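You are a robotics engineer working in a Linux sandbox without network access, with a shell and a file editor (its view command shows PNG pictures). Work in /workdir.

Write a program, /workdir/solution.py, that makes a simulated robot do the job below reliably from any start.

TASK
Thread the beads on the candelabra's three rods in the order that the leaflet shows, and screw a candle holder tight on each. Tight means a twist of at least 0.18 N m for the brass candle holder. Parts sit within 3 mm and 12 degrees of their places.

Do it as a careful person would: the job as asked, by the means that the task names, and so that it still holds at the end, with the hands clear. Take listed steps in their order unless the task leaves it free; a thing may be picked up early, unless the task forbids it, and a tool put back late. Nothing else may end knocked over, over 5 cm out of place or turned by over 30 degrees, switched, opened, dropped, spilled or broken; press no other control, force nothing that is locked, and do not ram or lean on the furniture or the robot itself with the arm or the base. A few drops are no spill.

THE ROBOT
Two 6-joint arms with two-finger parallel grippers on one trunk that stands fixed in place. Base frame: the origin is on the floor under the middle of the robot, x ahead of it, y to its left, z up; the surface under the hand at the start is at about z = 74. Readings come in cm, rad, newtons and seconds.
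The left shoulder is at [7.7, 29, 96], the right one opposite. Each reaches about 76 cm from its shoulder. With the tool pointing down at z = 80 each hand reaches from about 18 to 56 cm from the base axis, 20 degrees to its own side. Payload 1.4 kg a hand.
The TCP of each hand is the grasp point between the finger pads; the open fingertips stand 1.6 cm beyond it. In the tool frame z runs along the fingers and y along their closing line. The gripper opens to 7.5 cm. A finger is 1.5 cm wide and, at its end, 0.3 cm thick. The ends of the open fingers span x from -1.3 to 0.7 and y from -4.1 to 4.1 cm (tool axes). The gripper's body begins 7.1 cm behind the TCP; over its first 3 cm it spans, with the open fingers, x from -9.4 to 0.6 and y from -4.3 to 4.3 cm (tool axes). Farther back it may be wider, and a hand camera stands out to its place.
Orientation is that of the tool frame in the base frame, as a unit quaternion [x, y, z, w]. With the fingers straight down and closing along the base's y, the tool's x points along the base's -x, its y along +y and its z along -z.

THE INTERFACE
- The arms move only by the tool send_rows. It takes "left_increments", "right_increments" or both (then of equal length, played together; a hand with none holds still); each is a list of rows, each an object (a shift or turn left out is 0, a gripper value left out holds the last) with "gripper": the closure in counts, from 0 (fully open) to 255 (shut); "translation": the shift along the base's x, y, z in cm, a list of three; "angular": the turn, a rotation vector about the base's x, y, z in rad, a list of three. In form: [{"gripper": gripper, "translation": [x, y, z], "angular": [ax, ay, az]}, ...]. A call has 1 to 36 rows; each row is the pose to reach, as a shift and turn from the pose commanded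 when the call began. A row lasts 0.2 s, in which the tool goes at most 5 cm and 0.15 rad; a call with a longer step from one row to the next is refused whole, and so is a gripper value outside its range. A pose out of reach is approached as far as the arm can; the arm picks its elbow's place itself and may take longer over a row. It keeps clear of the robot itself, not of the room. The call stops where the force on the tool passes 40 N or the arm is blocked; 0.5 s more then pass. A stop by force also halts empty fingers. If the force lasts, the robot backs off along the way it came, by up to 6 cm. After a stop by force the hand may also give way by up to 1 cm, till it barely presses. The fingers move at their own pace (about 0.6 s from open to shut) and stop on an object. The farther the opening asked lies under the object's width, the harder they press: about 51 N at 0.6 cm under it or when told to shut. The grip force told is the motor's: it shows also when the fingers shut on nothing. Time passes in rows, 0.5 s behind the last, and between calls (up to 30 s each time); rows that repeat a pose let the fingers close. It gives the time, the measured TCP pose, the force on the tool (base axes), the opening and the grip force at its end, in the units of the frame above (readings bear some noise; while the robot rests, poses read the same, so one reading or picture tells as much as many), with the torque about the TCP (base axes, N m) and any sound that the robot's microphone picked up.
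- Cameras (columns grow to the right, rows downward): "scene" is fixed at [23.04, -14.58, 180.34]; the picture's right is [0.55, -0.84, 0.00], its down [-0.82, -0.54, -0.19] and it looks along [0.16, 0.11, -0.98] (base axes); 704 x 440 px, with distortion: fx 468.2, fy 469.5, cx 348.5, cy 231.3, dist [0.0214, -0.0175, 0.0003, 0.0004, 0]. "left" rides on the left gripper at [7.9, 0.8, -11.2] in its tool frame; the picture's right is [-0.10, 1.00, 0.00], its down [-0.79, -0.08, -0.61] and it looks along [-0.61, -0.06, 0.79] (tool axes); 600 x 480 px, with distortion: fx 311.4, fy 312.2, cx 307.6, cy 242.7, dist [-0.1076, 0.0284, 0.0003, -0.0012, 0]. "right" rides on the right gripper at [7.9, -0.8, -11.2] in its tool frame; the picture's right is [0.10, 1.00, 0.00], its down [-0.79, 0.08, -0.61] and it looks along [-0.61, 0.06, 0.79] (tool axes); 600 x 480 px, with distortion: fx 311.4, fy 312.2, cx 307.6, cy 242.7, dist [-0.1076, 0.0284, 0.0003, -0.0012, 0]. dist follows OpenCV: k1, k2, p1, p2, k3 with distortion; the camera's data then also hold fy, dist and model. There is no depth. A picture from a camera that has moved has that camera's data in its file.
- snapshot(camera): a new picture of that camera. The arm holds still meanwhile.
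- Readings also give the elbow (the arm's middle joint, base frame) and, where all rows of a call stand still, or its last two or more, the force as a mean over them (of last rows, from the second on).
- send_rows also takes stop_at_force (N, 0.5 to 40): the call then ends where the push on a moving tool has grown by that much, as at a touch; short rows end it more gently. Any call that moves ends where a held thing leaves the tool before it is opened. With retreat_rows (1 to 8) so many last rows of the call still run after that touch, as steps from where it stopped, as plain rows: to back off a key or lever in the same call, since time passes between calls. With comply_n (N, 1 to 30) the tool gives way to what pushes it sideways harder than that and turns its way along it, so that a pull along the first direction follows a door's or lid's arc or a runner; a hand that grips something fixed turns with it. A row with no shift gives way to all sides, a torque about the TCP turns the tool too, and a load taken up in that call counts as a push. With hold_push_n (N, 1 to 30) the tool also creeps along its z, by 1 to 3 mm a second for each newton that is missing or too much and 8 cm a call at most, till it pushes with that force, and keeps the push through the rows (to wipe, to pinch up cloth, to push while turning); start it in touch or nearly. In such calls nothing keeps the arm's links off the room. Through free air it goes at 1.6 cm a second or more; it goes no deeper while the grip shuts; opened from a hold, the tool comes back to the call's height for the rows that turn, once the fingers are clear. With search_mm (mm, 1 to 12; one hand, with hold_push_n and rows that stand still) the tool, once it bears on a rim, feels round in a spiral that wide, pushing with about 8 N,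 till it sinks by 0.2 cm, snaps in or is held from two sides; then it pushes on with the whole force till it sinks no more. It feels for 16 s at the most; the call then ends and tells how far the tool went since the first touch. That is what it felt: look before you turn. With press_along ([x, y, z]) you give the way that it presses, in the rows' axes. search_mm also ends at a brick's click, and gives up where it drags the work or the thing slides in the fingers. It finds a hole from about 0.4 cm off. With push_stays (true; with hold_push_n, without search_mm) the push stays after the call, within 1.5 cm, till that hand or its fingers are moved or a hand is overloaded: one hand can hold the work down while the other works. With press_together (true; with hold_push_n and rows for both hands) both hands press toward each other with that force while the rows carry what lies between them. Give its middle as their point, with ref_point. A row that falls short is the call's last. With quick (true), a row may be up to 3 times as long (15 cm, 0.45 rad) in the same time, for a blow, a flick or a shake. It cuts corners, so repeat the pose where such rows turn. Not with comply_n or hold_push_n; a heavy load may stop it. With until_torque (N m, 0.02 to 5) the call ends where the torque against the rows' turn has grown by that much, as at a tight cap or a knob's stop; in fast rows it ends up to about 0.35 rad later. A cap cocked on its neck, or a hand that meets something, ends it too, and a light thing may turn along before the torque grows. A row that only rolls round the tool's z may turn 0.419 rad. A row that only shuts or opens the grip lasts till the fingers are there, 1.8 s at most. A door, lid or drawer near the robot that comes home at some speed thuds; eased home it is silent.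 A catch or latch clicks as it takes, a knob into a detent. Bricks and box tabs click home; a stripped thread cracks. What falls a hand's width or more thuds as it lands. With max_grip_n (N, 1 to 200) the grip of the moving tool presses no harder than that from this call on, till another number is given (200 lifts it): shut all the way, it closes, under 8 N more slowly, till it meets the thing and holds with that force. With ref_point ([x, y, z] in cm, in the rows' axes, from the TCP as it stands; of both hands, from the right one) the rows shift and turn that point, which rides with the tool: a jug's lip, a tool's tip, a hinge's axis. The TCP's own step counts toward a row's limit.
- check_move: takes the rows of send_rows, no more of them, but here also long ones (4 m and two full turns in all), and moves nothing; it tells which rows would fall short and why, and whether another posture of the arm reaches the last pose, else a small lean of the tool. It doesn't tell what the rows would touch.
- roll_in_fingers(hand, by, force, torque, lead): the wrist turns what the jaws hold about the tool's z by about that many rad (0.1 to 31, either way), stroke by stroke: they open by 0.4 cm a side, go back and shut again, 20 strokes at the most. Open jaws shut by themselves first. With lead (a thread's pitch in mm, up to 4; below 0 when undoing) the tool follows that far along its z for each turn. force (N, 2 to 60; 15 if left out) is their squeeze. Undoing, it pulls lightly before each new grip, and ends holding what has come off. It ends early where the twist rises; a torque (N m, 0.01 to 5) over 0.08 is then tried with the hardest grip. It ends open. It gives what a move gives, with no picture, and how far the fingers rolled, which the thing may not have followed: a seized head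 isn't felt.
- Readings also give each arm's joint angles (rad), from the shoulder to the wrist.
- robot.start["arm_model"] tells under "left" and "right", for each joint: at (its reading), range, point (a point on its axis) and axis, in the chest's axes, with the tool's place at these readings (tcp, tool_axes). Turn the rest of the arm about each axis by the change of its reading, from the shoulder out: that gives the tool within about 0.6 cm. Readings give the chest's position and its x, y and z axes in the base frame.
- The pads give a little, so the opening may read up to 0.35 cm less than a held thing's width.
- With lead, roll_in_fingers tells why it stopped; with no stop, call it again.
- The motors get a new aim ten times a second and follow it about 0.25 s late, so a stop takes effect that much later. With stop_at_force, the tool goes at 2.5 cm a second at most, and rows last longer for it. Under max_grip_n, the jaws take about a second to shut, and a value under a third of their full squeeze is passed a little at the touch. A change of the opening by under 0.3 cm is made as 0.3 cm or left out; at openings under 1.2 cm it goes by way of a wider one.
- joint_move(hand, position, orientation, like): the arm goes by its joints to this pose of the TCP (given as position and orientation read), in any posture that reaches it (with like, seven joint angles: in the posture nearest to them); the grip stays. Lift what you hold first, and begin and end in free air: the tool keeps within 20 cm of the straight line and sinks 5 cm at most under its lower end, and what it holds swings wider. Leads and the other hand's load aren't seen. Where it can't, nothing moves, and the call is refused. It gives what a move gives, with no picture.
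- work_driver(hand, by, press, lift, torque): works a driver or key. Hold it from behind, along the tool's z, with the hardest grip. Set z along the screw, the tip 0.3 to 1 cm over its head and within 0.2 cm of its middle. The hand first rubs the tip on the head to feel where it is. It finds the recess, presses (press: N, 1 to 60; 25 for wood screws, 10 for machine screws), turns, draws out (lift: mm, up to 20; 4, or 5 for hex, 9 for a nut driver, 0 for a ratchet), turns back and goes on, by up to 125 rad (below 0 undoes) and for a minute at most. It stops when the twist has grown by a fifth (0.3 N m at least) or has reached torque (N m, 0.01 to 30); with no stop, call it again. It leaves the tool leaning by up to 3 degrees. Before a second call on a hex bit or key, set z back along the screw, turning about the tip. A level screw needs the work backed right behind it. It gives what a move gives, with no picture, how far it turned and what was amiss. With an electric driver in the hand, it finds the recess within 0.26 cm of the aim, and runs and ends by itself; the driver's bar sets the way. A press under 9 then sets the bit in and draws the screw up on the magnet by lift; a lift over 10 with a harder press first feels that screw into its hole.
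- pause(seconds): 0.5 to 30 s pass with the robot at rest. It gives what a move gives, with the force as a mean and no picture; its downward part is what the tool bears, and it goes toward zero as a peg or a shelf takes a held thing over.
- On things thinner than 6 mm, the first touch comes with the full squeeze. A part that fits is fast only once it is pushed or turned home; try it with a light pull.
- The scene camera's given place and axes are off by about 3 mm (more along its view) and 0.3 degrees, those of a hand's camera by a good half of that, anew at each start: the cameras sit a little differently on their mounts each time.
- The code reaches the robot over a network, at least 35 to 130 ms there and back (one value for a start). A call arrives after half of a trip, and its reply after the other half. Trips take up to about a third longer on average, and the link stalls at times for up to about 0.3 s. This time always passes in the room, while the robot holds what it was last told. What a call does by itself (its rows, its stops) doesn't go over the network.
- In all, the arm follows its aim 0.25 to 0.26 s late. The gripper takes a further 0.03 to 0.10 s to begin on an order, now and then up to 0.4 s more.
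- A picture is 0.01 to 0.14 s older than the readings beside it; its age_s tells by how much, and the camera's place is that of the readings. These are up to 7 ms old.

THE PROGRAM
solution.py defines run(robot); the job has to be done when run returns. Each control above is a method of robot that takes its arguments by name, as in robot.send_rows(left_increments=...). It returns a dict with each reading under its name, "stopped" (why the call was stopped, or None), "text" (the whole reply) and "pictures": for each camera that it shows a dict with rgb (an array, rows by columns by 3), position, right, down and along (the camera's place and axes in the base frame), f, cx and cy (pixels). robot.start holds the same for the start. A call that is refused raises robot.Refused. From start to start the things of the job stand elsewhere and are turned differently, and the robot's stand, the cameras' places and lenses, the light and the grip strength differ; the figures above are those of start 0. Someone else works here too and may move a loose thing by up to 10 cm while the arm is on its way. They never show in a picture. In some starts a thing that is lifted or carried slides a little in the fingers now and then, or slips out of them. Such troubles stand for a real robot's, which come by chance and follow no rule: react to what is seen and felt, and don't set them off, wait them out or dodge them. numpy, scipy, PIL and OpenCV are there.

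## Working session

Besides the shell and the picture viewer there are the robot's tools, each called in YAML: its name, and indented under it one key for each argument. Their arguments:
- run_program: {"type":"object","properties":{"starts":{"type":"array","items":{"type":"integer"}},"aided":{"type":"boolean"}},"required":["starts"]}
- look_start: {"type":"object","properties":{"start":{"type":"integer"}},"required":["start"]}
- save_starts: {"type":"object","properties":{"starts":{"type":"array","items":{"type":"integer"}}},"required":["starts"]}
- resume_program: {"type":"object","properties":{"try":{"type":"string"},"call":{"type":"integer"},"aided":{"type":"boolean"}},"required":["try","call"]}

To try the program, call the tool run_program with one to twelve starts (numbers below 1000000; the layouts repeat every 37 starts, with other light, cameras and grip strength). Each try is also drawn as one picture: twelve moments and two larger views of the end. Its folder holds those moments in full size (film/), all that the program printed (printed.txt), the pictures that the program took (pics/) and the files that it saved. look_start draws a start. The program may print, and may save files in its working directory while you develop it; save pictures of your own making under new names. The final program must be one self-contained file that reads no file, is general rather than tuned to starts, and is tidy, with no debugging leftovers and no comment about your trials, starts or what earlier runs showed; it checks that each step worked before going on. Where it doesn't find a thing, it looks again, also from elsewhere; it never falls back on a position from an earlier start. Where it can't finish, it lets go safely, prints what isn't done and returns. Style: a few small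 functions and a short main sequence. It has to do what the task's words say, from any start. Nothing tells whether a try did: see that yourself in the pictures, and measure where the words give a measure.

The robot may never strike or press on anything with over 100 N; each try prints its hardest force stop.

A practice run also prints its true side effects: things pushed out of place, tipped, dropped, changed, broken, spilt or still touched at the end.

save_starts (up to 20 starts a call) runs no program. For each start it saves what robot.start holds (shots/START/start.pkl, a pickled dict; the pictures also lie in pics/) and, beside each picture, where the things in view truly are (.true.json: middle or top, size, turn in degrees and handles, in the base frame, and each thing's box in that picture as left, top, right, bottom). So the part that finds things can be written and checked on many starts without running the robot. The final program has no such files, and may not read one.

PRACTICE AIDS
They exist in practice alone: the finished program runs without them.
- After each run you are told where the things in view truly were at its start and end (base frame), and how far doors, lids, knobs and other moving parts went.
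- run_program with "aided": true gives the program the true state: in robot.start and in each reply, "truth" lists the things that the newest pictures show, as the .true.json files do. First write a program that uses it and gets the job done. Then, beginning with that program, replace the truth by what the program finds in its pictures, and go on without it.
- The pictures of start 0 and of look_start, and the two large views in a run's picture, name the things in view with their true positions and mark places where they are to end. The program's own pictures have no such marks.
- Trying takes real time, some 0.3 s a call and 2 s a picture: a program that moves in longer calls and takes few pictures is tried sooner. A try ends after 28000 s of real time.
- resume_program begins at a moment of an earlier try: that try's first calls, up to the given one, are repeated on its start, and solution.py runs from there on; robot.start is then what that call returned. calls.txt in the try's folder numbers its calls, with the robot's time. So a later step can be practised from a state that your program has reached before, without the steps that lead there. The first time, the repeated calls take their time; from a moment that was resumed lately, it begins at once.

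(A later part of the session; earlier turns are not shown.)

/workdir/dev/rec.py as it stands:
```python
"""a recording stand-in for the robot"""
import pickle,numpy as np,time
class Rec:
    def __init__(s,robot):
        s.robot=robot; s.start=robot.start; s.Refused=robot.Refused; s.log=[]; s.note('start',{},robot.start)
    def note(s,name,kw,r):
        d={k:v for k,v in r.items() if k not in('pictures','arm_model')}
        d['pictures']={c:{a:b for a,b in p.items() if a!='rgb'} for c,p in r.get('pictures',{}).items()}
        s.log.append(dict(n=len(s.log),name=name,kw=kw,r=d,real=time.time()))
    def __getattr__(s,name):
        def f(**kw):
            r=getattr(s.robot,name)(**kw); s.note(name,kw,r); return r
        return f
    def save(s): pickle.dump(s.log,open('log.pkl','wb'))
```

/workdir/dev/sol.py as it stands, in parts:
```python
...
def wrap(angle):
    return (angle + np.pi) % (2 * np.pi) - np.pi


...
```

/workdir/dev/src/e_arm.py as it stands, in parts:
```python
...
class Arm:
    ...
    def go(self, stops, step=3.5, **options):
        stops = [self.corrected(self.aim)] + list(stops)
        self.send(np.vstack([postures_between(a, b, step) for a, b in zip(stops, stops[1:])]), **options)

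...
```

```bash
cd /workdir/dev; cp sol_026.py ../solution.py; grep -v " fit " ../runs/031_start30/trace.txt | cut -c1-120
```

```text
   3  pull [0.91 0.39 1.38] asked [1.09 0.43 2.3 ] [8.9, 7.2, 0.4]
   4   advance cand 2
   4    start_holder r 2 h75/l42 1.57
  22     feel_down 0.28 of 0.48, off [0.1  0.26] F [9.9, 2.5, 3.1]
  25     pull [0.68 0.26 0.67] asked [1.05 0.39 2.24] [-2.4, -4.0, -3.3]
  39     feel_down 0.36 of 0.48, off [ 0.11 -0.01] F [-9.3, -2.2, -0.5]
  42     pull [0.61 0.23 0.83] asked [1.08 0.42 2.27] [-0.3, -0.6, -2.3]
  62     feel_down 0.40 of 0.48, off [0.11 0.05] F [-1.7, -0.6, 2.0]
  65     pull [ 0.05 -0.03  0.13] asked [1.06 0.4  2.24] [-1.5, -3.3, -3.4]
  70    is_on True
  70   done t=893 real=425 stand [50.34  5.47 76.98] 5.7
  70   tighten 2
  79    grip 2.51
  80     swing 0.12 False  turned -1.56 real 513 [-0.12, 0.14, 0.06] [-2.9, -3.6, 0.1]
  84  done t=915 real=532 stand [50.34  5.47 76.98] 5.7
  84   advance cand 1
  84    pick l cand@[40.43  2.92 77.1 ]/0 h-37/l37 1.00
  87     !! TROUBLE a candle holder is not where it was seen
  87   recover cand 1
  87    inspect cand@[40.43  2.92 77.1 ]/0
  95    stock [0, 0, 0, 0, 0, 1] stand [50.34  5.47 76.98] 5.7
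  95   advance cand 1
  95    pick l cand@[35.52 16.16 77.1 ]/0 h-75/l37 1.00
 102     grip 2.51
 104    start_holder l 1 h14/l40 1.57
 122     feel_down 0.32 of 0.48, off [-0.01 -0.01] F [-5.2, 2.8, 3.0]
 125     pull [-0.01 -0.13  0.16] asked [ 0.76 -0.66  2.07] [-2.5, -0.1, -3.5]
 130    is_on True
 130   done t=969 real=717 stand [50.45  5.58 77.11] 5.2
 130   tighten 1
 141    grip 2.51
 142     swing 0.12 False  turned -1.57 real 766 [-0.16, -0.04, 0.08] [-7.2, 2.9, -0.6]
 148  done t=993 real=774 stand [50.45  5.58 77.11] 5.2
```

```bash
cd /workdir && ls && ls dev dev/src && cmp solution.py dev/sol_026.py && wc -l dev/sol.py dev/sol_026.py && ls runs | tail -30 && df -h /workdir | tail -1
```

```text
dev
pics
runs
shots
solution.py
start0
dev:
__pycache__
build.py
cal0.py
cal1.py
cal2.py
cal3.py
cal4.py
cal4h.py
cal5.py
cal_020_start0.pkl
cal_020_start1.pkl
cal_020_start14.pkl
cal_020_start7.pkl
col.pkl
col0.py
col1.py
contact.py
crop.py
data.py
dbg.py
e23.py
e24.py
e25.py
e26.py
e27.py
e28.py
ed.py
ends.py
entries.pkl
geo0.py
info5.pkl
ison.pkl
kin.py
kin2.py
lay0.py
lint.py
logs.py
mont.py
moves.py
pnp.py
pnp_020_start0.pkl
pnp_020_start1.pkl
pnp_020_start14.pkl
pnp_020_start7.pkl
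pnp_all.py
raw.py
rays.py
rays_020_start0.pkl
rays_020_start1.pkl
rays_020_start14.pkl
rays_020_start7.pkl
rec.py
rect.py
replay.py
rig.py
scene.pkl
show.py
sol.py
sol_020.py
sol_022.py
sol_024.py
sol_025.py
sol_026.py
src
src_021
t1.py
t10.py
t11.py
t12.py
t13.py
t14.py
t15.py
t16.py
t17.py
t18.py
t19.py
t2.py
t20.py
t21.py
t22.py
t23.py
t24.py
t25.py
t26.py
t27.py
t28.py
t29.py
t3.py
t4.py
t4b.py
t5.py
t6.py
t7.py
t8.py
t9.py
t_axis.py
t_axis2.py
t_base.py
t_base2.py
t_cal.py
t_far.py
t_fit.py
t_parts.py
t_plan.py
t_plan2.py
t_rel.py
t_scene.py
tr.sh
truecal.pkl
vis0.py
world.pkl
wrap.py
wrapper.py
wrapper_solution.txt

dev/src:
a_core.py
b_view.py
c_parts.py
d_fit.py
d_scene.py
e_arm.py
f_world.py
g_plan.py
h_job.py
z_main.py
  1582 dev/sol.py
  1566 dev/sol_026.py
  3148 total
025_start35
025_start5
025_start8
026_start111
026_start112
026_start114
026_start118
026_start125
026_start126
026_start130
026_start133
026_start134
026_start136
026_start144
026_start147
027_start27
028_start114
028_start125
028_start129
028_start30
028_start31
028_start40
028_start54
028_start55
028_start56
028_start58
028_start92
029_start30
030_start30
031_start30
/dev/vda        252G  9.3G   72G  12% /
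```

```bash
cd /workdir && diff dev/sol_026.py dev/sol.py
```

```text
989c989
<         self.board, self.stand, self.parts = None, Stand(), []
---
>         self.board, self.stand, self.parts, self.calibrated = None, Stand(), [], False
992,993c992,993
<         self.suspect, self.inspected = None, []  # a part that may have moved, and those seen from nearby
<         self.lost = self.offered = False  # whether the candelabra has moved, and a part was held over its rod
---
>         self.suspect, self.inspected = None, []  # a part that may have moved, and the places seen from nearby
>         self.lost = self.offered = False  # whether a new survey is due, and a part was held over its rod
1075,1076c1075
<         first = not self.board
<         if first:
---
>         if not self.calibrated:
1085c1084
<         if not first:
---
>         if self.calibrated:
1088c1087
<             views += self.close_views(arm, self.viewpoints(arm, targets), 10 if first else 6)
---
>             views += self.close_views(arm, self.viewpoints(arm, targets), 6 if self.calibrated else 10)
1090c1089
<         if first:
---
>         if not self.calibrated:
1094c1093
<         self.lost = False
---
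>         self.lost, self.calibrated = False, True
1109a1109
>         self.suspect, self.inspected = None, self.inspected + [part.p]
1114d1113
<         self.inspected += [new for new in found if norm(new.p - part.p) < 4]
1116d1114
<         self.suspect = None
1248a1247
>             self.lost = True
1282a1282,1295
> def catches_thread(arm, stroke):
>     """Give the held candle holder a first turn and a light pull. If it comes off, turn back above the rod."""
>     p, R = arm.pose
>     pivot = p + R @ arm.held.p
>     arm.swing(pivot, p, R, arc(0, -stroke, 0.08), 3)
>     turned, height = arm.q, arm.pose[0][2]
>     arm.swing(pivot, *arm.pose, [0, 0], -4)
>     if arm.pose[0][2] < height + 0.53:
>         arm.go([turned])
>         return True
>     arm.swing(pivot, p + 2.5 * UP, R, [-stroke] * 3 + [*arc(-stroke, 0, 0.14)])
>     return False
> 
> 
1295c1308
<         if norm(arm.pose[0] - part.p - offset) > 0.45:
---
>         if norm(arm.pose[0] - part.p - offset) > min(0.45 + 0.06 * len(self.failures), 0.7):
1353c1366
<         if not self.stand.fit(view, 0.55, 14, [outline for part in hiding for outline in part.outlines(view)]):
---
>         if not self.stand.fit(view, 0.5, 14, [outline for part in hiding for outline in part.outlines(view)]):
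1378,1379c1391,1401
<     def enter(self, arm, rod, R, enough, depth):
<         """Let the held part sink onto a rod's tip, trying nearby places if it is not then seen to be on."""
---
>     def sinks(self, arm, rod, p, R):
>         """Let the held part sink onto a rod's tip, and tell whether it is then felt and seen to be on."""
>         enough, depth = (0.27, 0.48) if arm.held.kind is HOLDER else (0.68, 1.0)
>         if arm.feel_down(p, R, depth) < enough:
>             return False
>         self.look_at_stand(arm)
>         sunk = self.on_tip(arm, rod, arm.pose[1]) + 0.2 * ahead(R) - arm.pose[0]
>         return norm(sunk[:2]) < 0.55 and sunk[2] > 0.8 * enough
> 
>     def enter(self, arm, rod, R, stroke=0.0):
>         """Get the held part onto a rod, and with a stroke onto its thread, trying nearby places if need be."""
1387,1391c1409,1410
<             if arm.feel_down(p, R, depth) > enough:
<                 self.look_at_stand(arm)
<                 sunk = self.on_tip(arm, rod, arm.pose[1]) - arm.pose[0]
<                 if norm(sunk[:2]) < 0.45 and sunk[2] > 0.8 * enough:
<                     return
---
>             if self.sinks(arm, rod, p, R) and (not stroke or catches_thread(arm, stroke)):
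>                 return
1397c1416
<         self.enter(arm, rod, R, 0.68, 1.0)
---
>         self.enter(arm, rod, R)
1411,1415c1430
<         """Set the held candle holder on a rod's thread and give it a first turn."""
<         self.enter(arm, rod, R, 0.27, 0.48)
<         p, R = arm.pose
<         arm.swing(p + R @ arm.held.p, p, R, arc(0, -stroke, 0.08), 3)
<         arm.go([arm.q])
---
>         self.enter(arm, rod, R, stroke)
1430c1445
<         """Take a part, unless one is held, and put it on the rod or on a spot on the way."""
---
>         """Take a part, unless one is held, and put it on the rod, or down on a spot if it needs another grip."""
1434c1449,1450
<             if part not in self.inspected and (not part.upright or behind_trunk(arm, part.p, R)):
---
>             plain = part.upright and self.board.level(part.p) == MAT and not behind_trunk(arm, part.p, R)
>             if not plain and all(norm(part.p - place) > 4 for place in self.inspected):
1440c1456
<         if relays or cost > 12:
---
>         if relays or cost > 12 or self.offered:
1514,1516c1530,1532
<         stack, trouble, self.failures, self.offered = self.stand.stacks[rod], None, [], False
<         before = len(stack)
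<         for _ in range(16):
---
>         self.failures, self.inspected, self.offered = [], [], False
>         stack, before, trouble = self.stand.stacks[rod], len(self.stand.stacks[rod]), None
>         for _ in range(24):
```

```bash
cd /workdir && sed -n 975,1582p dev/sol.py
```

```text
# ---------------------------------------------------------------- the workplace and how it is surveyed

LOOKOUTS = [(28, 100, 5, 0.1, 0.4), (34, 100, 32, 0, -0.1), (36, 102, 28, -0.45, 0.05),
            (26, 99, 5, -0.45, -0.85), (32, 99, 8, -0.9, -0.5), (38, 100, 35, -0.85, -0.65)]  # reach, z, lean, yaw, heading
TRUNK = box([4.15, 0, 82.5], [12.65, 43.7, 3.6])


class Workplace:
    """The arms, and all that they have seen."""

    def __init__(self, robot):
        self.arms = [Arm(robot, hand) for hand in SIDE]
        self.board, self.stand, self.parts, self.calibrated = None, Stand(), [], False
        self.random = np.random.default_rng(0)
        self.attempt, self.failures = None, []  # the tool pose being tried, and those at which something went wrong
        self.suspect, self.inspected = None, []  # a part that may have moved, and the places seen from nearby
        self.lost = self.offered = False  # whether a new survey is due, and a part was held over its rod

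    def things(self, arm, but=None):
        """What an arm keeps clear of, apart from the table, the board and one part or rod."""
        other = self.arms[1 - self.arms.index(arm)]
        centres, radii = other.linkage.balls(other.parked, hand_balls(other.hand, 7.5)[::4])
        balls = [*np.c_[centres[0], radii + 5], *[(*arm.linkage.shoulder[:2], z, 6.5) for z in (88, 93, 98)]]
        balls += [(*part.p, part.kind.bulk) for part in self.parts if part is not but]
        if not self.board:
            return Obstacles(arm.linkage, [TRUNK], balls)
        rods = [rod for rod in range(3) if rod != but]
        return Obstacles(arm.linkage, [TRUNK] + self.board.furniture + self.stand.boxes(rods), balls + self.stand.balls(rods))

    def ground(self, arm, balls=()):
        return Obstacles(arm.linkage, self.board.ground if self.board else [], balls)

    def obstacles(self, arm):
        things = self.things(arm)
        things.boxes += self.ground(arm).boxes
        return things

    def travel(self, arm, q, opening=None):
        """Take an arm to a posture by a free way, with the other arm parked."""
        for other in self.arms:
            if other is not arm:
                self.park(other)
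        self.move(arm, q, opening)

    def move(self, arm, q, opening=None):
        balls = arm.balls(max(arm.opening, opening or 0))
        arm.go(route(arm.q, q, self.obstacles(arm), balls, 2.5), opening=opening)

    def park(self, arm):
        if norm(arm.q - arm.parked) > 0.1:
            self.move(arm, arm.parked)

    def pictures(self, arm, postures):
        """A picture from each posture, taken in a handy order."""
        views, postures = [], list(postures)
        while postures:
            self.travel(arm, postures.pop(norm(postures - arm.q).argmin()), None if arm.held else 7.5)
            views.append(arm.view())
        return views

    def overview(self, arm):
        reach, z, lean, yaw, heading = np.transpose(LOOKOUTS) * [[1], [1], [DEG], [SIDE[arm.hand]], [SIDE[arm.hand]]]
        p = arm.linkage.shoulder * [1, 1, 0] + np.c_[reach * np.cos(yaw), reach * np.sin(yaw), z]
        return self.pictures(arm, arm.linkage.joints(p, tool(heading, lean)))

    def viewpoints(self, arm, targets, count=1500):
        """Free postures from which the camera has a clear view of one of the targets."""
        targets = np.array(targets)[self.random.integers(len(targets), size=count)]
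        R = tool(bearing(targets - arm.linkage.shoulder) + self.random.uniform(-1.2, 1.2, count),
                 self.random.uniform(-25, 45, count) * DEG)
        place, axes = arm.mount
        sight = apply(R, axes @ unit([0, -0.42, 1])) * self.random.uniform(17, 28, (count, 1))
        q = arm.linkage.joints(targets - sight - apply(R, place), R)
        obstacles = self.obstacles(arm)
        hidden = obstacles.distance(targets - sight * np.linspace(0.17, 0.6, 9)[:, None, None]).min(0) < 0.5
        return q[(obstacles.gap(q, arm.balls(7.5)) > 3) & (joint_room(q) > 0.1) & (q[:, 2] > 0.6) & ~hidden]

    def close_views(self, arm, postures, count):
        """Pictures from some of the postures, as unlike each other as can be."""
        chosen = list(postures[:1])
        while 0 < len(chosen) < min(count, len(postures)):
            chosen.append(postures[cdist(postures, chosen).min(1).argmax()])
        return self.pictures(arm, chosen)

    def loose_parts(self, seen):
        parts = []
        for group, place in seen.groups(0.02, 2):
            kind, level = seen.kind_of(group), self.board.level(place)
            lies_free = abs(place[2] - level - kind.top) < 1.1 and self.stand.outside(place) > 0 > self.board.outside(place) - 22
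            often = len(group) > 3 or 3 * len(group) > sum(view.shows(place) for view in seen.views)
            if lies_free and often and all(norm(place - part.p) > 0.75 * (kind.radius + part.kind.radius) for part in parts):
                part, agreement = examine(seen, group, place, level)
                parts += [part] * int(agreement > 0.4)
        return parts

    def survey(self):
        """Find everything. The first survey also calibrates the arms."""
        views = [view for arm in sorted(self.arms, key=lambda arm: -norm(arm.q - arm.parked)) for view in self.overview(arm)]
        if not self.calibrated:
            for arm in self.arms:
                arm.wood = wood_tint([view for view in views if view.arm is arm])
            calibrate(self.arms, Sightings(views), (0.15, 0.1, 0.06, 0.03, 0.02))
        board = self.board or Board(views)
        self.stand.find(views, board)
        self.board = board
        self.note(self.loose_parts(Sightings(views)))
        targets = [part.p for part in self.parts] + [self.stand.p + self.stand.R @ [x, y, 0] for x in (-6, 6) for y in (-13, 13)]
        if self.calibrated:
            targets += list(board.middle + MAT * UP + self.random.uniform(-1, 1, (40, 3)) * [24, 50, 0] @ board.axes.T)
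        for arm in sorted(self.arms, key=lambda arm: -norm(arm.q - arm.parked)):
            views += self.close_views(arm, self.viewpoints(arm, targets), 6 if self.calibrated else 10)
        seen = Sightings(views)
        if not self.calibrated:
            calibrate(self.arms, seen, (0.03, 0.02, 0.012), board)
        self.stand.find(views, board)
        self.note(self.loose_parts(seen))
        self.lost, self.calibrated = False, True

    def missing(self, kind):
        known = [part.kind for part in self.parts + [arm.held for arm in self.arms if arm.held]]
        known += [placed for stack in self.stand.stacks for placed, _ in stack]
        return [needed for needed, _ in STEPS].count(kind) - known.count(kind)

    def note(self, found):
        """Note the parts just seen, and keep earlier ones unless these take their place or make up their number."""
        earlier, self.parts = self.parts, list(found)
        for old in earlier:
            if self.missing(old.kind) > 0 and all(norm(new.p - old.p) > 1.8 for new in found):
                self.parts.append(old)

    def inspect(self, part):
        """Look from several sides at where a part should be, and note what lies there."""
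        self.suspect, self.inspected = None, self.inspected + [part.p]
        arm, postures = max(((arm, self.viewpoints(arm, [part.p])) for arm in self.arms), key=lambda found: len(found[1]))
        found = self.loose_parts(Sightings(self.close_views(arm, postures, 4)))
        kept = [old for old in self.parts if old is not part]
        found = [new for new in found if norm(new.p - part.p) < 4 or all(norm(new.p - old.p) > 1.8 for old in kept)]
        self.parts = found + [old for old in kept if all(norm(new.p - old.p) > 1.8 for new in found)]


# ---------------------------------------------------------------- choosing how to take and place a part

HEADINGS = np.arange(-180, 180, 7.5) * DEG
LEANS = np.arange(-32.5, 53, 5) * DEG
GRID = tool(*np.meshgrid(HEADINGS, LEANS))
CUP, STEM = 1.0, -1.5  # where along its axis a candle holder is gripped
PAST_FINGERS = slice(64, None)
PAD = np.array([(x, 0, z) for x in (-0.35, -0.05, 0.2, 0.4) for z in (0.4, 0.65, 0.9, 1.1, 1.25, 1.4)])
PAD_COSTS = 4 * (PAD[:, 0] + 0.05) ** 2 + (PAD[:, 2] - 0.4) ** 3  # of holding a part at these places between the fingers


def strain(q, gap):
    """What a posture costs: more the nearer it is to obstacles and to the joints' ends."""
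    room = joint_room(q)
    cost = 0.08 / np.maximum(room, 0.01) + 0.15 / np.maximum(q[..., 2], 0.2) ** 2 + 0.1 * (q[..., 4:] ** 2).sum(-1)
    cost += 1 / np.clip(gap, 0.25, 4) + 40 * np.maximum(0.25 - gap, 0)
    return np.where((room > 0.02) & (gap > -0.3), cost, np.inf)


def cheapest(costs):
    return np.unravel_index(np.argmin(costs), np.shape(costs))


def behind_trunk(arm, p, R):
    """Whether the trunk hides the fingertips from the hand's camera at a pose."""
    sight = p + apply(R, np.linspace(UP, arm.mount[0], 15).reshape(15, *[1] * (R.ndim - 2), 3))
    return Obstacles(arm.linkage, [TRUNK], ()).distance(sight).min(0) < 0.5


def upward(kind, axis):
    """A part's axis in the tool's axes; of a bead, the end that points back toward the wrist."""
    return axis if kind is HOLDER else axis * np.where(axis[..., 2:] > 0, -1, 1)


def lean_for(axis):
    """The tool's lean at which an axis in the tool's axes stands upright."""
    return np.arctan2(-axis[..., 0], -axis[..., 2])


def tilt_cost(kind, leans):
    """What it costs to set a part down at each of the LEANS, if it stands upright at these leans."""
    tilt = kind.tilt(about(1, np.asarray(leans)[..., None] - LEANS)[..., 2])
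    return np.where(tilt < 8 * DEG, 4 * tilt, 4 + 4 * tilt)


def stroke_costs(costs):
    """From the costs of the HEADINGS, those of turning through 2 to 6 of them to either side."""
    return np.array([maximum_filter1d(costs, 2 * half + 1, mode="wrap") + 8 / half for half in range(2, 7)])


class Planner(Workplace):
    def bad_luck(self, p, R):
        """A cost for tool poses like those at which something has failed."""
        return sum((norm(p - at) < 5) * (0.7 + 3 * (norm(norm(R - axes)) < 0.45)) for at, axes in self.failures)

    def grips(self, arm, part, R, handle, but=None):
        """The TCP's places for gripping a part with tool axes R, and their costs."""
        balls = hand_balls(arm.hand, part.kind.width + 1.6)
        dish = [(*(part.p + part.R @ (1.6 * spoke - 0.75 * UP)), 0.4) for spoke in COMPASS if handle]
        ground, things = self.ground(arm, dish), self.things(arm, part if but is None else but)
        places = part.p + handle * part.axis - apply(R[..., None, :, :], PAD)
        room = joint_room(arm.linkage.joints(places, R[..., None, :, :]))
        ends = np.vstack([fingers[fingers[:, 2] > 0.8] for fingers in (balls, hand_balls(arm.hand, part.kind.width))])
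        gaps = np.zeros(room.shape)
        corners = (places[..., None, :] + (ends[:, :3] @ inverse(R))[..., None, :, :])[room > 0.02]
        gaps[room > 0.02] = (ground.distance(corners) - ends[:, 3]).min(-1)
        holds = np.where(gaps > 0, PAD_COSTS + np.interp(gaps, [0, 0.22, 0.6], [2.2, 0.4, 0]) + 0.02 / abs(room), np.inf)
        p = np.take_along_axis(places, holds.argmin(-1)[..., None, None], -2)[..., 0, :]
        q = arm.linkage.joints(p + np.multiply.outer([0, 2, 5], way_out(R)), R)
        gap = np.minimum(things.gap(q, balls), ground.gap(q, balls[balls[:, 2] < 0]))
        return p, strain(q, gap).max(0) + holds.min(-1) + 3 * behind_trunk(arm, p, R) + self.bad_luck(p, R)

    def rod_costs(self, arm, kind, rod, R, middle):
        """The TCP's places for holding a part's foot on a rod's tip, and what threading it so costs."""
        balls, things = hand_balls(arm.hand, kind.width + 1.2), self.things(arm, rod)
        p = self.stand.tip(rod) - kind.bottom * UP - apply(R, middle)
        depths = np.minimum([-1.0, 1.8, 5.0, 7.5], 0.4 if kind is HOLDER else self.stand.TIPS[rod, 2] - self.stand.filled(rod))
        q = arm.linkage.joints(np.array([p - depth * UP for depth in depths]), R)
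        above, entered, *lowered = strain(q, things.gap(q, balls))
        cost = np.maximum(above, entered) + 0.18 * np.minimum(lowered, 5).sum(0)
        return p, cost + 1.5 * (np.arcsin(-R[..., 2, 0]) - 20 * DEG) ** 2 + self.bad_luck(p, R)

    def onward_costs(self, kind, rod):
        """For each arm, what it costs to thread a part that was taken upright at each of the LEANS."""
        middle = [0, 0, 0.7] - (kind is HOLDER) * CUP * GRID[..., 2, :]
        costs = {arm: self.rod_costs(arm, kind, rod, GRID, middle)[1] for arm in self.arms}
        return {arm: (stroke_costs(cost).min(0) if kind is HOLDER else cost).min(1) for arm, cost in costs.items()}

    def free_spots(self, count=12):
        spots = self.board.middle + MAT * UP + self.random.uniform(-1, 1, (300, 3)) * [11, 31, 0] @ self.board.axes.T
        room = np.minimum(self.things(self.arms[0]).distance(spots + UP), self.stand.outside(spots))
        return spots[np.argsort(room < 4.5, kind="stable")[:count]]

    def relay_costs(self, kind, onward):
        """Free spots, and for each arm what it costs to set a part down on them and take it on from there."""
        spots, costs = self.free_spots(), {arm: [] for arm in self.arms}
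        for spot in spots:
            part = Part(kind, spot - kind.bottom * UP, UP)
            grips = {arm: self.grips(arm, part, GRID, CUP * (kind is HOLDER))[1] for arm in self.arms}
            after = min((grips[arm] + onward[arm][:, None]).min() for arm in self.arms)
            for arm in self.arms:
                costs[arm].append(grips[arm] + min(after, 30))
        return spots, {arm: np.array(cost) for arm, cost in costs.items()}

    def choices(self, parts, onward, relays=None):
        """The cheapest grip for each part, arm and handle: (cost, arm, part, tool axes, handle).

        Parts beside the candelabra are favoured, since its growing stacks will get in their way.
        """
        for part, arm in itertools.product(parts, self.arms):
            for handle in (CUP, STEM)[:2 - part.upright] if part.kind is HOLDER else (0,):
                costs = self.grips(arm, part, GRID, handle)[1]
                if relays:
                    axis = part.axis @ GRID
                    across = abs(axis[..., 1])
                    setting = relays[1][arm].min((0, 2)) + tilt_cost(part.kind, lean_for(axis))
                    costs = costs + setting.min(-1) + 12 * np.minimum(across, 0.8) + 2
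                else:
                    costs = costs + onward[arm][:, None]
                yield costs.min() - 3 * (self.stand.outside(part.p) < 4), arm, part, GRID[cheapest(costs)], handle

    def choose(self, kind, rod):
        """The best grip on a part of a kind for a rod, and the relays if it must be set down on the way."""
        parts, onward, relays = [part for part in self.parts if part.kind is kind], self.onward_costs(kind, rod), None
        best = min(self.choices([part for part in parts if part.upright], onward), key=itemgetter(0), default=[np.inf])
< truncated lines 268-293 >
...t heading and angle of the best clockwise stroke, from the costs of the HEADINGS."""
    costs = stroke_costs(costs)
    size, *others, middle = cheapest(costs)
    return costs.min(), (*others, (middle + size + 2) % len(HEADINGS)), 2 * (size + 2) * (HEADINGS[1] - HEADINGS[0])


def ahead(R):
    """The level direction in which the hand's camera looks."""
    return -unit(R[:, 0] * [1, 1, 0])


def arc(begin, end, step):
    return np.linspace(begin, end, int(abs(end - begin) / step) + 2)[1:]


def catches_thread(arm, stroke):
    """Give the held candle holder a first turn and a light pull. If it comes off, turn back above the rod."""
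    p, R = arm.pose
    pivot = p + R @ arm.held.p
    arm.swing(pivot, p, R, arc(0, -stroke, 0.08), 3)
    turned, height = arm.q, arm.pose[0][2]
    arm.swing(pivot, *arm.pose, [0, 0], -4)
    if arm.pose[0][2] < height + 0.53:
        arm.go([turned])
        return True
    arm.swing(pivot, p + 2.5 * UP, R, [-stroke] * 3 + [*arc(-stroke, 0, 0.14)])
    return False


class Job(Planner):
    def reach_for(self, arm, part, R, handle, but=None):
        """Bring the open fingers round a part, steering by pictures. Gives the TCP's place."""
        p = self.grips(arm, part, R, handle, but)[0]
        self.attempt, offset = (p, R), p - part.p
        self.travel(arm, arm.joints(p + 5 * way_out(R), R), part.kind.width + 1.6)
        part.cov, hidden = np.zeros((6, 6)), behind_trunk(arm, p, R)
        for distance, doubt in ((1.8, 0.4), (0, 0.2), (0, 0.15)):
            part.doubt(doubt * np.array([1, 1, 0.25]), 0.01 if part.upright else 0.06)
            if not hidden and not part.fit(arm.view(), 0.4, int(45 * doubt)) and distance:
                raise Trouble(f"a {part.kind.name} is not where it was seen")
            arm.settle(part.p + offset + distance * way_out(R), R, tries=1 if distance else 3)
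        if norm(arm.pose[0] - part.p - offset) > min(0.45 + 0.06 * len(self.failures), 0.7):
            raise Trouble(f"the fingers did not get round a {part.kind.name}")
        return part.p + offset

    def pick(self, arm, part, R, handle):
        self.suspect, self.offered = part, False
        self.reach_for(arm, part, R, handle)
        p, axes = arm.pose
        arm.grip(0)
        if arm.opening < 0.8 or (part.upright or handle == CUP) and abs(arm.opening + 0.15 - part.kind.width) > 0.3:
            raise Trouble(f"the fingers missed a {part.kind.name}")
        self.parts.remove(part)
        arm.held, self.suspect = part.moved(-p @ axes, axes.T), None
        arm.held.doubt(0.35, 0)
        arm.go([arm.joints(p + 5 * way_out(R), R)], 1.5)
        self.check_hold(arm, arm.view())

    def check_hold(self, arm, view):
        """See how the held part sits now, as it may slide in the fingers."""
        if arm.opening < 0.8:
            raise Trouble(f"a {arm.held.kind.name} has slipped out of the fingers")
        arm.held.doubt(0.15, 0.01)
        arm.held.centre_in_fingers()
        arm.held.fit(view.in_hand(), 0.45, 16)

    def put_down(self, arm, relays):
        """Set the held part down on a free spot, as nearly upright as the arm can."""
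        held, (spots, costs) = arm.held, relays
        lean = lean_for(held.axis)
        spot, row, column = cheapest(costs[arm] + tilt_cost(held.kind, lean)[:, None])
        R = GRID[row, column]
        if held.kind.tilt(R @ held.axis) < 12 * DEG:
            R = level_axes(held)[column]
        balls = arm.balls(arm.opening + 1.2)[:-1]
        height = max(held.kind.reach(-R[2] @ held.axis) - R[2] @ held.p, (balls[:, 3] - balls[:, :3] @ R[2]).max())
        p = spots[spot] - R @ held.p * [1, 1, 0] + height * UP
        self.attempt = p, R
        self.travel(arm, arm.joints(p + 4 * way_out(R), R))
        self.check_hold(arm, arm.view())
        arm.slide(p + 0.6 * UP, R)
        arm.feel_down(p, R, -0.1)
        self.suspect = arm.held.moved(*arm.pose)
        self.parts.append(self.suspect)
        self.release(arm)
        arm.slide(p + 5 * way_out(R), R)
        self.inspect(self.suspect)

    def release(self, arm):
        arm.held = None
        arm.grip(arm.opening + 1.3)

    def look_at_stand(self, arm, *hiding):
        """Refit the candelabra, and the part that is held, to a new picture."""
        view = arm.view()
        if arm.held:
            self.check_hold(arm, view)
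            hiding += (arm.held.moved(*arm.pose),)
        self.stand.doubt(0.12, 0.003)
        if not self.stand.fit(view, 0.5, 14, [outline for part in hiding for outline in part.outlines(view)]):
            self.lost = True
            raise Trouble("the candelabra is not where it was seen")
        return view

    def come_near(self, arm, target, q, skip=0):
        """Take a posture like q from which a place is in plain sight."""
        postures = self.viewpoints(arm, [target])
        if len(postures):
            self.travel(arm, postures[np.argsort(norm(postures - q))[min(skip, len(postures) - 1)]])

    def on_tip(self, arm, rod, R):
        """The TCP's place with the held part's foot on a rod's tip. Outlines put that part a little too far away."""
        return self.stand.tip(rod) - arm.held.kind.bottom * UP - R @ arm.held.p + 0.08 * arm.held.kind.radius * ahead(R)

    def hover(self, arm, rod, R, nudge):
        """Bring the held part just over a rod's tip, steering by pictures. Gives the TCP's place at the touch."""
        for looks in range(4):
            self.look_at_stand(arm)
            p = self.on_tip(arm, rod, R) + nudge * ahead(R)
            if looks and norm((arm.pose[0] - p - 0.5 * UP) * [1, 1, 0.3]) < 0.15:
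                break
            arm.settle(p + 0.5 * UP, R)
        return p

    def sinks(self, arm, rod, p, R):
        """Let the held part sink onto a rod's tip, and tell whether it is then felt and seen to be on."""
        enough, depth = (0.27, 0.48) if arm.held.kind is HOLDER else (0.68, 1.0)
        if arm.feel_down(p, R, depth) < enough:
            return False
        self.look_at_stand(arm)
        sunk = self.on_tip(arm, rod, arm.pose[1]) + 0.2 * ahead(R) - arm.pose[0]
        return norm(sunk[:2]) < 0.55 and sunk[2] > 0.8 * enough

    def enter(self, arm, rod, R, stroke=0.0):
        """Get the held part onto a rod, and with a stroke onto its thread, trying nearby places if need be."""
        self.attempt, self.offered = (self.on_tip(arm, rod, R), R), True
        self.stand.rest()
        self.come_near(arm, self.stand.tip(rod) - 5.5 * UP, arm.linkage.joints(*self.attempt))
        self.look_at_stand(arm)
        self.travel(arm, arm.joints(self.on_tip(arm, rod, R) + 1.5 * UP, R))
        for nudge in NUDGES:
            p = self.hover(arm, rod, R, nudge)
            if self.sinks(arm, rod, p, R) and (not stroke or catches_thread(arm, stroke)):
                return
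            arm.go([arm.joints(np.r_[arm.pose[0][:2], p[2] + 1], R)], 1)
        raise Trouble(f"a {arm.held.kind.name} would not go on its rod")

    def thread(self, arm, rod, R):
        """Thread the held bead, take it down the rod while the hand can follow freely, and let it slide home."""
        self.enter(arm, rod, R)
        top, p = self.on_tip(arm, rod, R)[2], arm.pose[0]
        way = p - np.arange(1, p[2] - top + self.stand.TIPS[rod, 2] - self.stand.filled(rod) - 3)[:, None] * UP
        q, balls = arm.linkage.joints(way, R), hand_balls(arm.hand, arm.opening + 1.3)
        free = (self.things(arm, rod).gap(q, balls) > 0.7) & (self.things(arm).gap(q, balls[PAST_FINGERS]) > 0.7)
        for place in way[np.cumprod(free) > 0]:
            arm.slide(place, R, 0.5)
            if norm((arm.pose[0] - place) * [1, 1, 0.6]) > 0.35:
                break
        self.release(arm)
        arm.slide(np.r_[p[:2], top + 1], R, 1.0)
        self.back_off(arm)

    def start_holder(self, arm, rod, R, stroke):
        self.enter(arm, rod, R, stroke)
        self.release(arm)
        arm.withdraw()

    def is_on(self, arm, kind, rod):
        """Look whether a part has come to lie on top of a rod's stack, and if so note it."""
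        for skip in (0, 40, 120):
            self.come_near(arm, self.stand.next_on(rod, kind).p, arm.q, skip)
            view = self.look_at_stand(arm, self.stand.next_on(rod, kind))
            if self.stand.shows_next(view, rod, kind):
                self.stand.add(rod, kind)
                return True
        return False

    def advance(self, kind, rod):
        """Take a part, unless one is held, and put it on the rod, or down on a spot if it needs another grip."""
        arm, relays = next((arm for arm in self.arms if arm.held), None), None
        if not arm:
            (_, arm, part, R, handle), relays = self.choose(kind, rod)
            plain = part.upright and self.board.level(part.p) == MAT and not behind_trunk(arm, part.p, R)
            if not plain and all(norm(part.p - place) > 4 for place in self.inspected):
                return self.inspect(part)
            self.pick(arm, part, R, handle)
        R = level_axes(arm.held)
        costs = self.rod_costs(arm, kind, rod, R, arm.held.p)[1]
        cost, heading, stroke = best_stroke(costs) if kind is HOLDER else (costs.min(), costs.argmin(), 0)
        if relays or cost > 12 or self.offered:
            return self.put_down(arm, relays or self.relay_costs(kind, self.onward_costs(kind, rod)))
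        if kind is HOLDER:
            self.start_holder(arm, rod, R[heading], stroke)
        else:
            self.thread(arm, rod, R[heading])
        if not self.is_on(arm, kind, rod):
            raise Trouble(f"the {kind.name} is not seen on its rod")

    def twist(self, arm, pivot, p, R, angles, push, torque):
        """Grip a candle holder, turn it until it resists with a torque, and let go. Tells if it did, and the angle."""
        arm.grip(0)
        if abs(arm.opening + 0.15 - HOLDER.width) > 0.3:
            raise Trouble("the fingers missed the candle holder")
        if push:
            arm.swing(pivot, p, R, [0, 0], push)
        resisted = arm.swing(pivot, p, R, angles, push, until_torque=torque)
        turned = wrap(bearing(R[:, 1]) - bearing(arm.pose[1][:, 1]))
        if push and not resisted:
            arm.swing(pivot, p, R, [-turned])
        arm.grip(3.8)
        return resisted, turned

    def tighten(self, rod):
        """Screw a candle holder down, and twist it until it gives no more while the hand presses the candelabra down."""
        holder = self.stand.topmost(rod)
        liking = 3 * (LEANS[:, None] - 25 * DEG) ** 2
        (cost, start, stroke), arm = min(((best_stroke(self.grips(arm, holder, GRID, CUP, rod)[1] + liking), arm)
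                                          for arm in self.arms), key=lambda found: found[0][0])
        if cost == np.inf:
            raise Trouble("no arm can turn the candle holder")
        R = GRID[start]
        p, snug, push, total = self.reach_for(arm, holder, R, CUP, rod), False, 7, 0
        for _ in range(int(45 / stroke) + 6):
            if snug:
                snug, turned = self.twist(arm, holder.p, p, R, arc(0, -0.5, 0.03), push, TIGHT)
                if snug and turned < 0.13:
                    self.stand.screwed_down(rod)
                    return arm.withdraw()
                if not snug:
                    self.look_at_stand(arm)
                    push = 13
            else:
                snug, turned = self.twist(arm, holder.p, p, R, arc(0, -stroke, 0.14 if total < 18 else 0.08), 0, SNUG)
            p, total = p - turned / (2 * np.pi) * PITCH * UP, total + turned
            arm.swing(holder.p, p, R, arc(-turned, 0, 0.14))
            arm.settle(p, R, 0.15, 2)
        raise Trouble("a candle holder does not get tight")

    def back_off(self, arm):
        """Go straight up until the hand is clear of the things, or as high as the arm reaches."""
        if arm.opening < 0.8 or arm.squeeze > 5 and not arm.held:
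            self.release(arm)
        p, R = arm.pose
        q = arm.linkage.joints(p + np.arange(0, 15, 0.5)[:, None] * UP, R)
        gaps = np.minimum(self.obstacles(arm).gap(q, arm.balls()), 2.0)
        if gaps.argmax():
            arm.go(q[1:gaps.argmax() + 1])

    def recover(self, kind, rod):
        """After a trouble: get clear, and find out anew where things are."""
        self.failures, self.attempt = self.failures + [self.attempt] * bool(self.attempt), None
        for arm in self.arms:
            self.back_off(arm)
        if self.lost:
            self.survey()
        if self.suspect:
            self.inspect(self.suspect)
        nearer = min(self.arms, key=lambda arm: norm(arm.linkage.shoulder - self.stand.tip(rod)))
        if self.missing(kind) > 0 and not (self.offered and self.is_on(nearer, kind, rod)):
            self.survey()

    def put_on(self, kind, rod):
        """Put a part on a rod, and screw it tight if it is a candle holder, recovering from troubles on the way."""
        self.failures, self.inspected, self.offered = [], [], False
        stack, before, trouble = self.stand.stacks[rod], len(self.stand.stacks[rod]), None
        for _ in range(24):
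            try:
                if trouble:
                    self.stand.keep(rod, before)
                    self.recover(kind, rod)
                    trouble = None
                if len(stack) == before:
                    self.advance(kind, rod)
                if len(stack) > before:
                    return kind is HOLDER and self.tighten(rod)
            except Trouble as error:
                trouble = error
        raise trouble or Trouble(f"could not bring a {kind.name} to its rod")

    def take_stock(self):
        """Survey the table, and again if something has not been found."""
        for tries_left in (2, 1, 0):
            try:
                self.survey()
                if tries_left < 2 or not any(self.missing(kind) > 0 for kind in KINDS):
                    return
            except Trouble:
                if not tries_left:
                    raise

    def clear_away(self):
        """Set down what is still held, and take both hands away from the work."""
        for arm in self.arms:
            with contextlib.suppress(Trouble):
                self.back_off(arm)
                if arm.held:
                    self.put_down(arm, self.relay_costs(arm.held.kind, self.onward_costs(arm.held.kind, MIDDLE)))
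        for arm in 2 * self.arms:
            with contextlib.suppress(Trouble):
                self.back_off(arm)
                self.park(arm)


def run(robot):
    job, to_do = Job(robot), list(STEPS)
    try:
        job.take_stock()
        while to_do:
            job.put_on(*to_do[0])
            to_do.pop(0)
    except Trouble as trouble:
        print(f"Stopped because {trouble}. Not done:")
        for kind, rod in to_do:
            print(f"  {kind.name} on the {('left', 'middle', 'right')[rod]} rod")
    finally:
        job.clear_away()
```

```bash
cd /workdir && cat dev/wrap.py && cat dev/t28.py && cat dev/ends.py
```

```text
"""development wrapper: logs what sol.py does"""
import sys,time,pickle,traceback,os,shutil,importlib.util
sys.path.insert(0,'/workdir/dev')
from rec import Rec
import numpy as np
np.set_printoptions(precision=2,suppress=True,linewidth=200)
def instrument(sol,rec):
    S=dict(depth=0,fits=[],job=None,t0=time.time())
    out=open('trace.txt','w')
    def say(*a):
        print('%4d %s'%(len(rec.log),' '*S['depth']),*a,flush=True,file=out)
        if a[0] in('!! TROUBLE','HEARD') and str(a[1])!=S.get('last'): print(len(rec.log),str(a[1])[:100]); S['last']=str(a[1])
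    def short(x):
        if isinstance(x,sol.Arm): return x.hand[0]
        if isinstance(x,sol.Part): return '%s@%s/%d'%(x.kind.name[:4],x.p,x.kind.tilt(x.axis)/sol.DEG)
        if isinstance(x,sol.Kind): return x.name[:4]
        if isinstance(x,np.ndarray) and x.shape==(3,3): return 'h%d/l%d'%(np.arctan2(-x[0,1],x[1,1])/sol.DEG,np.arcsin(-x[2,0])/sol.DEG)
        if isinstance(x,float): return '%.2f'%x
        if isinstance(x,(int,np.integer,bool,np.ndarray)) or x is None: return str(x)
        return '.'
    def trace(cls,name,after=None,quiet=False):
        f=getattr(cls,name,None)
        if f is None: return
        def g(self,*a,**k):
            if isinstance(self,sol.Job): S['job']=self
            if not quiet: say(name,*map(short,a))
            S['depth']+=1
            try: r=f(self,*a,**k)
            except sol.Trouble as t:
                if not getattr(t,'said',0): say('!! TROUBLE',t); t.said=1
                raise
            finally: S['depth']-=1
            if after: after(self,r,*a,**k)
            return r
        setattr(cls,name,g)
    def stock(j,*a):
        say('stock',[sum(p.kind is k for p in j.parts) for k in sol.KINDS],'stand',j.stand.p,'%.1f'%(sol.bearing(j.stand.R[:,0])/sol.DEG),*[short(p) for p in j.parts if not p.upright])
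    def state(j,r,*a):
        if r: rec.save(); pickle.dump(S['fits'],open('fits.pkl','wb')); pickle.dump(snapshot(j),open('state_%04d.pkl'%len(rec.log),'wb')); say('done t=%.0f real=%.0f stand'%(max(a.reply['time_s'] for a in j.arms),time.time()-S['t0']),j.stand.p,'%.1f'%(sol.bearing(j.stand.R[:,0])/sol.DEG))
    def snapshot(j):
        return dict(E=[a.errors for a in j.arms],W=[a.wood for a in j.arms],aim=[a.aim for a in j.arms],board=j.board.__dict__,stand=(j.stand.p,j.stand.R,[[sol.KINDS.index(k) for k,_ in s] for s in j.stand.stacks]),parts=[(sol.KINDS.index(p.kind),p.p,p.axis) for p in j.parts])
    for n in ('pick','put_down','thread','start_holder','recover','back_off','wiggle','let_go'): trace(sol.Job,n,quiet=n=='back_off')
    trace(sol.Job,'advance',lambda j,r,k,rod:state(j,k is sol.HOLDER)); trace(sol.Job,'tighten'); trace(sol.Job,'put_on',lambda j,r,*a:state(j,True),True)
    trace(sol.Job,'survey',lambda j,r,*a:(stock(j),state(j,True))); trace(sol.Job,'inspect',stock)
    trace(sol.Job,'is_on',lambda j,r,*a:say('is_on',r),True)
    trace(sol.Arm,'feel_down',lambda a,r,p,R,d:say('feel_down %.2f of %.2f, off'%(r,d),(a.pose[0]-p)[:2],'F',a.reply[a.hand+'_ft_force']),True)
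    trace(sol.Arm,'grip',lambda a,r,o:o or say('grip %.2f'%a.opening),True)
    trace(sol.Arm,'swing',lambda a,r,*x,**k:k and say('swing',k['until_torque'],r,(a.reply['stopped'] or '')[:18],'turned %.2f'%sol.wrap(sol.bearing(a.pose[1][:,1])-sol.bearing(x[2][:,1])),'real %.0f'%(time.time()-S['t0']),a.reply[a.hand+'_wrist_torque'],a.reply[a.hand+'_ft_force']),True)
    trace(sol.Arm,'swing',lambda a,r,*x,**k:len(x)>4 and x[4]<0 and say('pull',a.pose[0]-x[1],'asked',a.linkage.pose(a.corrected(a.aim))[0]-x[1],a.reply[a.hand+'_ft_force']),True)
    send=sol.Arm.send
    def send2(self,*a,**k):
        try: return send(self,*a,**k)
        finally:
            if self.reply.get('heard'): say('HEARD',self.reply['heard'])
    sol.Arm.send=send2
    view=sol.Arm.view
    def view2(self):
        v=view(self); v.n=len(rec.log)-1; v.truth=rec.log[-1]['r'].get('truth'); return v
    sol.Arm.view=view2
    fit=sol.Body.fit
    draw=sol.Body.draw_to_edges
    def draw2(self,*a): r=draw(self,*a); S['raw'].append(r); return r
    sol.Body.draw_to_edges=draw2; S['raw']=[]
    def fit2(self,v,least,search=12,hiding=()):
        p0,R0=self.p.copy(),self.R.copy(); S['raw']=[]; r=fit(self,v,least,search,hiding)
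        if 1:
            name=self.kind.name[:4] if isinstance(self,sol.Part) else 'stand'; hand=v.opening==20
            say('fit',name+('*' if hand else ''),'%.2f'%r,np.array(S['raw']) if len(S['raw'])>1 else '',self.p,'moved',self.p-p0,'turn %.1f'%(sol.norm(self.R[:,2]-R0[:,2])/sol.DEG))
            f=self.rim(v,3,hiding)
            if f:
                o,c=sol.nearest_edges(*f[2:]); S['fits'].append(dict(n=v.n,name=name,hand=hand,r=r,p=self.p.copy(),R=self.R.copy(),u=np.float32(v.project(f[0])),good=c*(abs(o)<1)>.5,pose=v.arm.pose,arm=v.arm.hand))
        return r
    sol.Body.fit=fit2
    return S
def load():
    shutil.copy('/workdir/dev/sol.py','sol_used.txt')
    spec=importlib.util.spec_from_file_location('sol','/workdir/dev/sol.py'); sol=importlib.util.module_from_spec(spec); spec.loader.exec_module(sol); return sol
def restore(sol,job,f):
    d=pickle.load(open(f,'rb'))
    for a,e,w,aim in zip(job.arms,d['E'],d['W'],d['aim']): a.set_errors(e); a.wood=w; a.aim=aim
    job.calibrated=True; job.board=sol.Board.__new__(sol.Board); job.board.__dict__=d['board']
    job.stand.p,job.stand.R,st=d['stand']
    for rod,s in enumerate(st):
        for k in s: job.stand.add(rod,sol.KINDS[k])
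    job.parts=[sol.Part(sol.KINDS[k],p,a) for k,p,a in d['parts']]
def shorten(sol):
    tw=sol.Job.twist; ti=sol.Job.tighten
    def twist(j,arm,pivot,p,R,angles,push,torque):
        j.n+=1
        if j.n==1: return tw(j,arm,pivot,p,R,angles,push,torque)
        return True,0.01
    def tighten(j,rod): j.n=0; return ti(j,rod)
    sol.Job.twist=twist; sol.Job.tighten=tighten; sol.Stand.screwed_down=lambda s,r:None
def go(robot,main=None,short=False):
    sol=load(); rec=Rec(robot)
    if short: shorten(sol)
    S=instrument(sol,rec)
    try: main(sol,rec) if main else sol.run(rec)
    except Exception: print(traceback.format_exc()[-700:])
    finally: print('stacks',[len(x) for x in S['job'].stand.stacks],'real %.0f'%(time.time()-S['t0']),'cpu %.0f'%time.process_time()); rec.save(); pickle.dump(S['fits'],open('fits.pkl','wb'))
def restore_at(sol,job,run,n):
    """state after call n of a run, with the part that is held"""
    import glob
    d='/workdir/runs/'+run; f=max(f for f in glob.glob(d+'/state_*') if int(f[-8:-4])<=n+1); restore(sol,job,f)
    L=pickle.load(open(d+'/log.pkl','rb')); F=[x for x in pickle.load(open(d+'/fits.pkl','rb')) if x['n']<=n+1]
    for a in job.arms:
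        p,R=a.linkage.pose(a.aim)
        for e in L[int(f[-8:-4]):n+1]:
            rows=e['kw'].get(a.hand+'_increments')
            if rows: p,R=p+rows[-1]['translation'],sol.rotation(rows[-1]['angular'])@R
        a.aim=a.linkage.joints(p,R)
    h=[x for x in F if x['hand']][-1]; s=[x for x in F if x['name']=='stand'][-1]
    arm=next(a for a in job.arms if a.hand==h['arm']); kind=next(k for k in sol.KINDS if k.name[:4]==h['name'])
    arm.held=sol.Part(kind,h['p'],h['R'][:,2]); job.stand.p,job.stand.R=s['p'],s['R']
    return arm
def which(robot,cases):
    for c in cases:
        L=pickle.load(open('/workdir/runs/%s/log.pkl'%c[0],'rb')); r=L[c[1]]['r']
        if all(np.allclose(r[k],robot.start[k],atol=.25) for k in('left_position','right_position')) and abs(r['time_s']-robot.start['time_s'])<15: return c
from data import *
for d in sorted(glob.glob('/workdir/runs/%s_*'%sys.argv[1])):
    run=os.path.basename(d); L=readlog(run); last=None
    for e in L:
        for t in e['r'].get('truth') or []:
            if 'candelabra' in t['name']:
                s=np.r_[t['centre'],t['yaw'],t['tilt']]
                if last is not None and (norm(s[:3]-last[1][:3])>.5 or abs(s[3]-last[1][3])>3): print(run,last[0],e['n'],last[1],s)
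                last=e['n'],s
import glob,cv2,sys,numpy as np
ims=[];close=[]
for d in sorted(glob.glob('/workdir/runs/%s_*'%sys.argv[1])):
    im=cv2.imread(sorted(glob.glob(d+'/film/*'))[-1]); im=cv2.resize(im,(528,330),interpolation=cv2.INTER_AREA)
    cv2.putText(im,d.split('_')[-1],(5,20),0,.7,(0,255,255),2); ims.append(im)
while len(ims)%3: ims.append(0*ims[0])
cv2.imwrite('/workdir/pics/ends_%s.png'%sys.argv[1],np.vstack([np.hstack(ims[i:i+3]) for i in range(0,len(ims),3)]))
```

```bash
cd /workdir && cat > solution.py <<'EOF'
import sys; sys.path.insert(0,'/workdir/dev'); import wrap
def run(robot): wrap.go(robot,None,False)
EOF
cat solution.py
```

```text
import sys; sys.path.insert(0,'/workdir/dev'); import wrap
def run(robot): wrap.go(robot,None,False)
```

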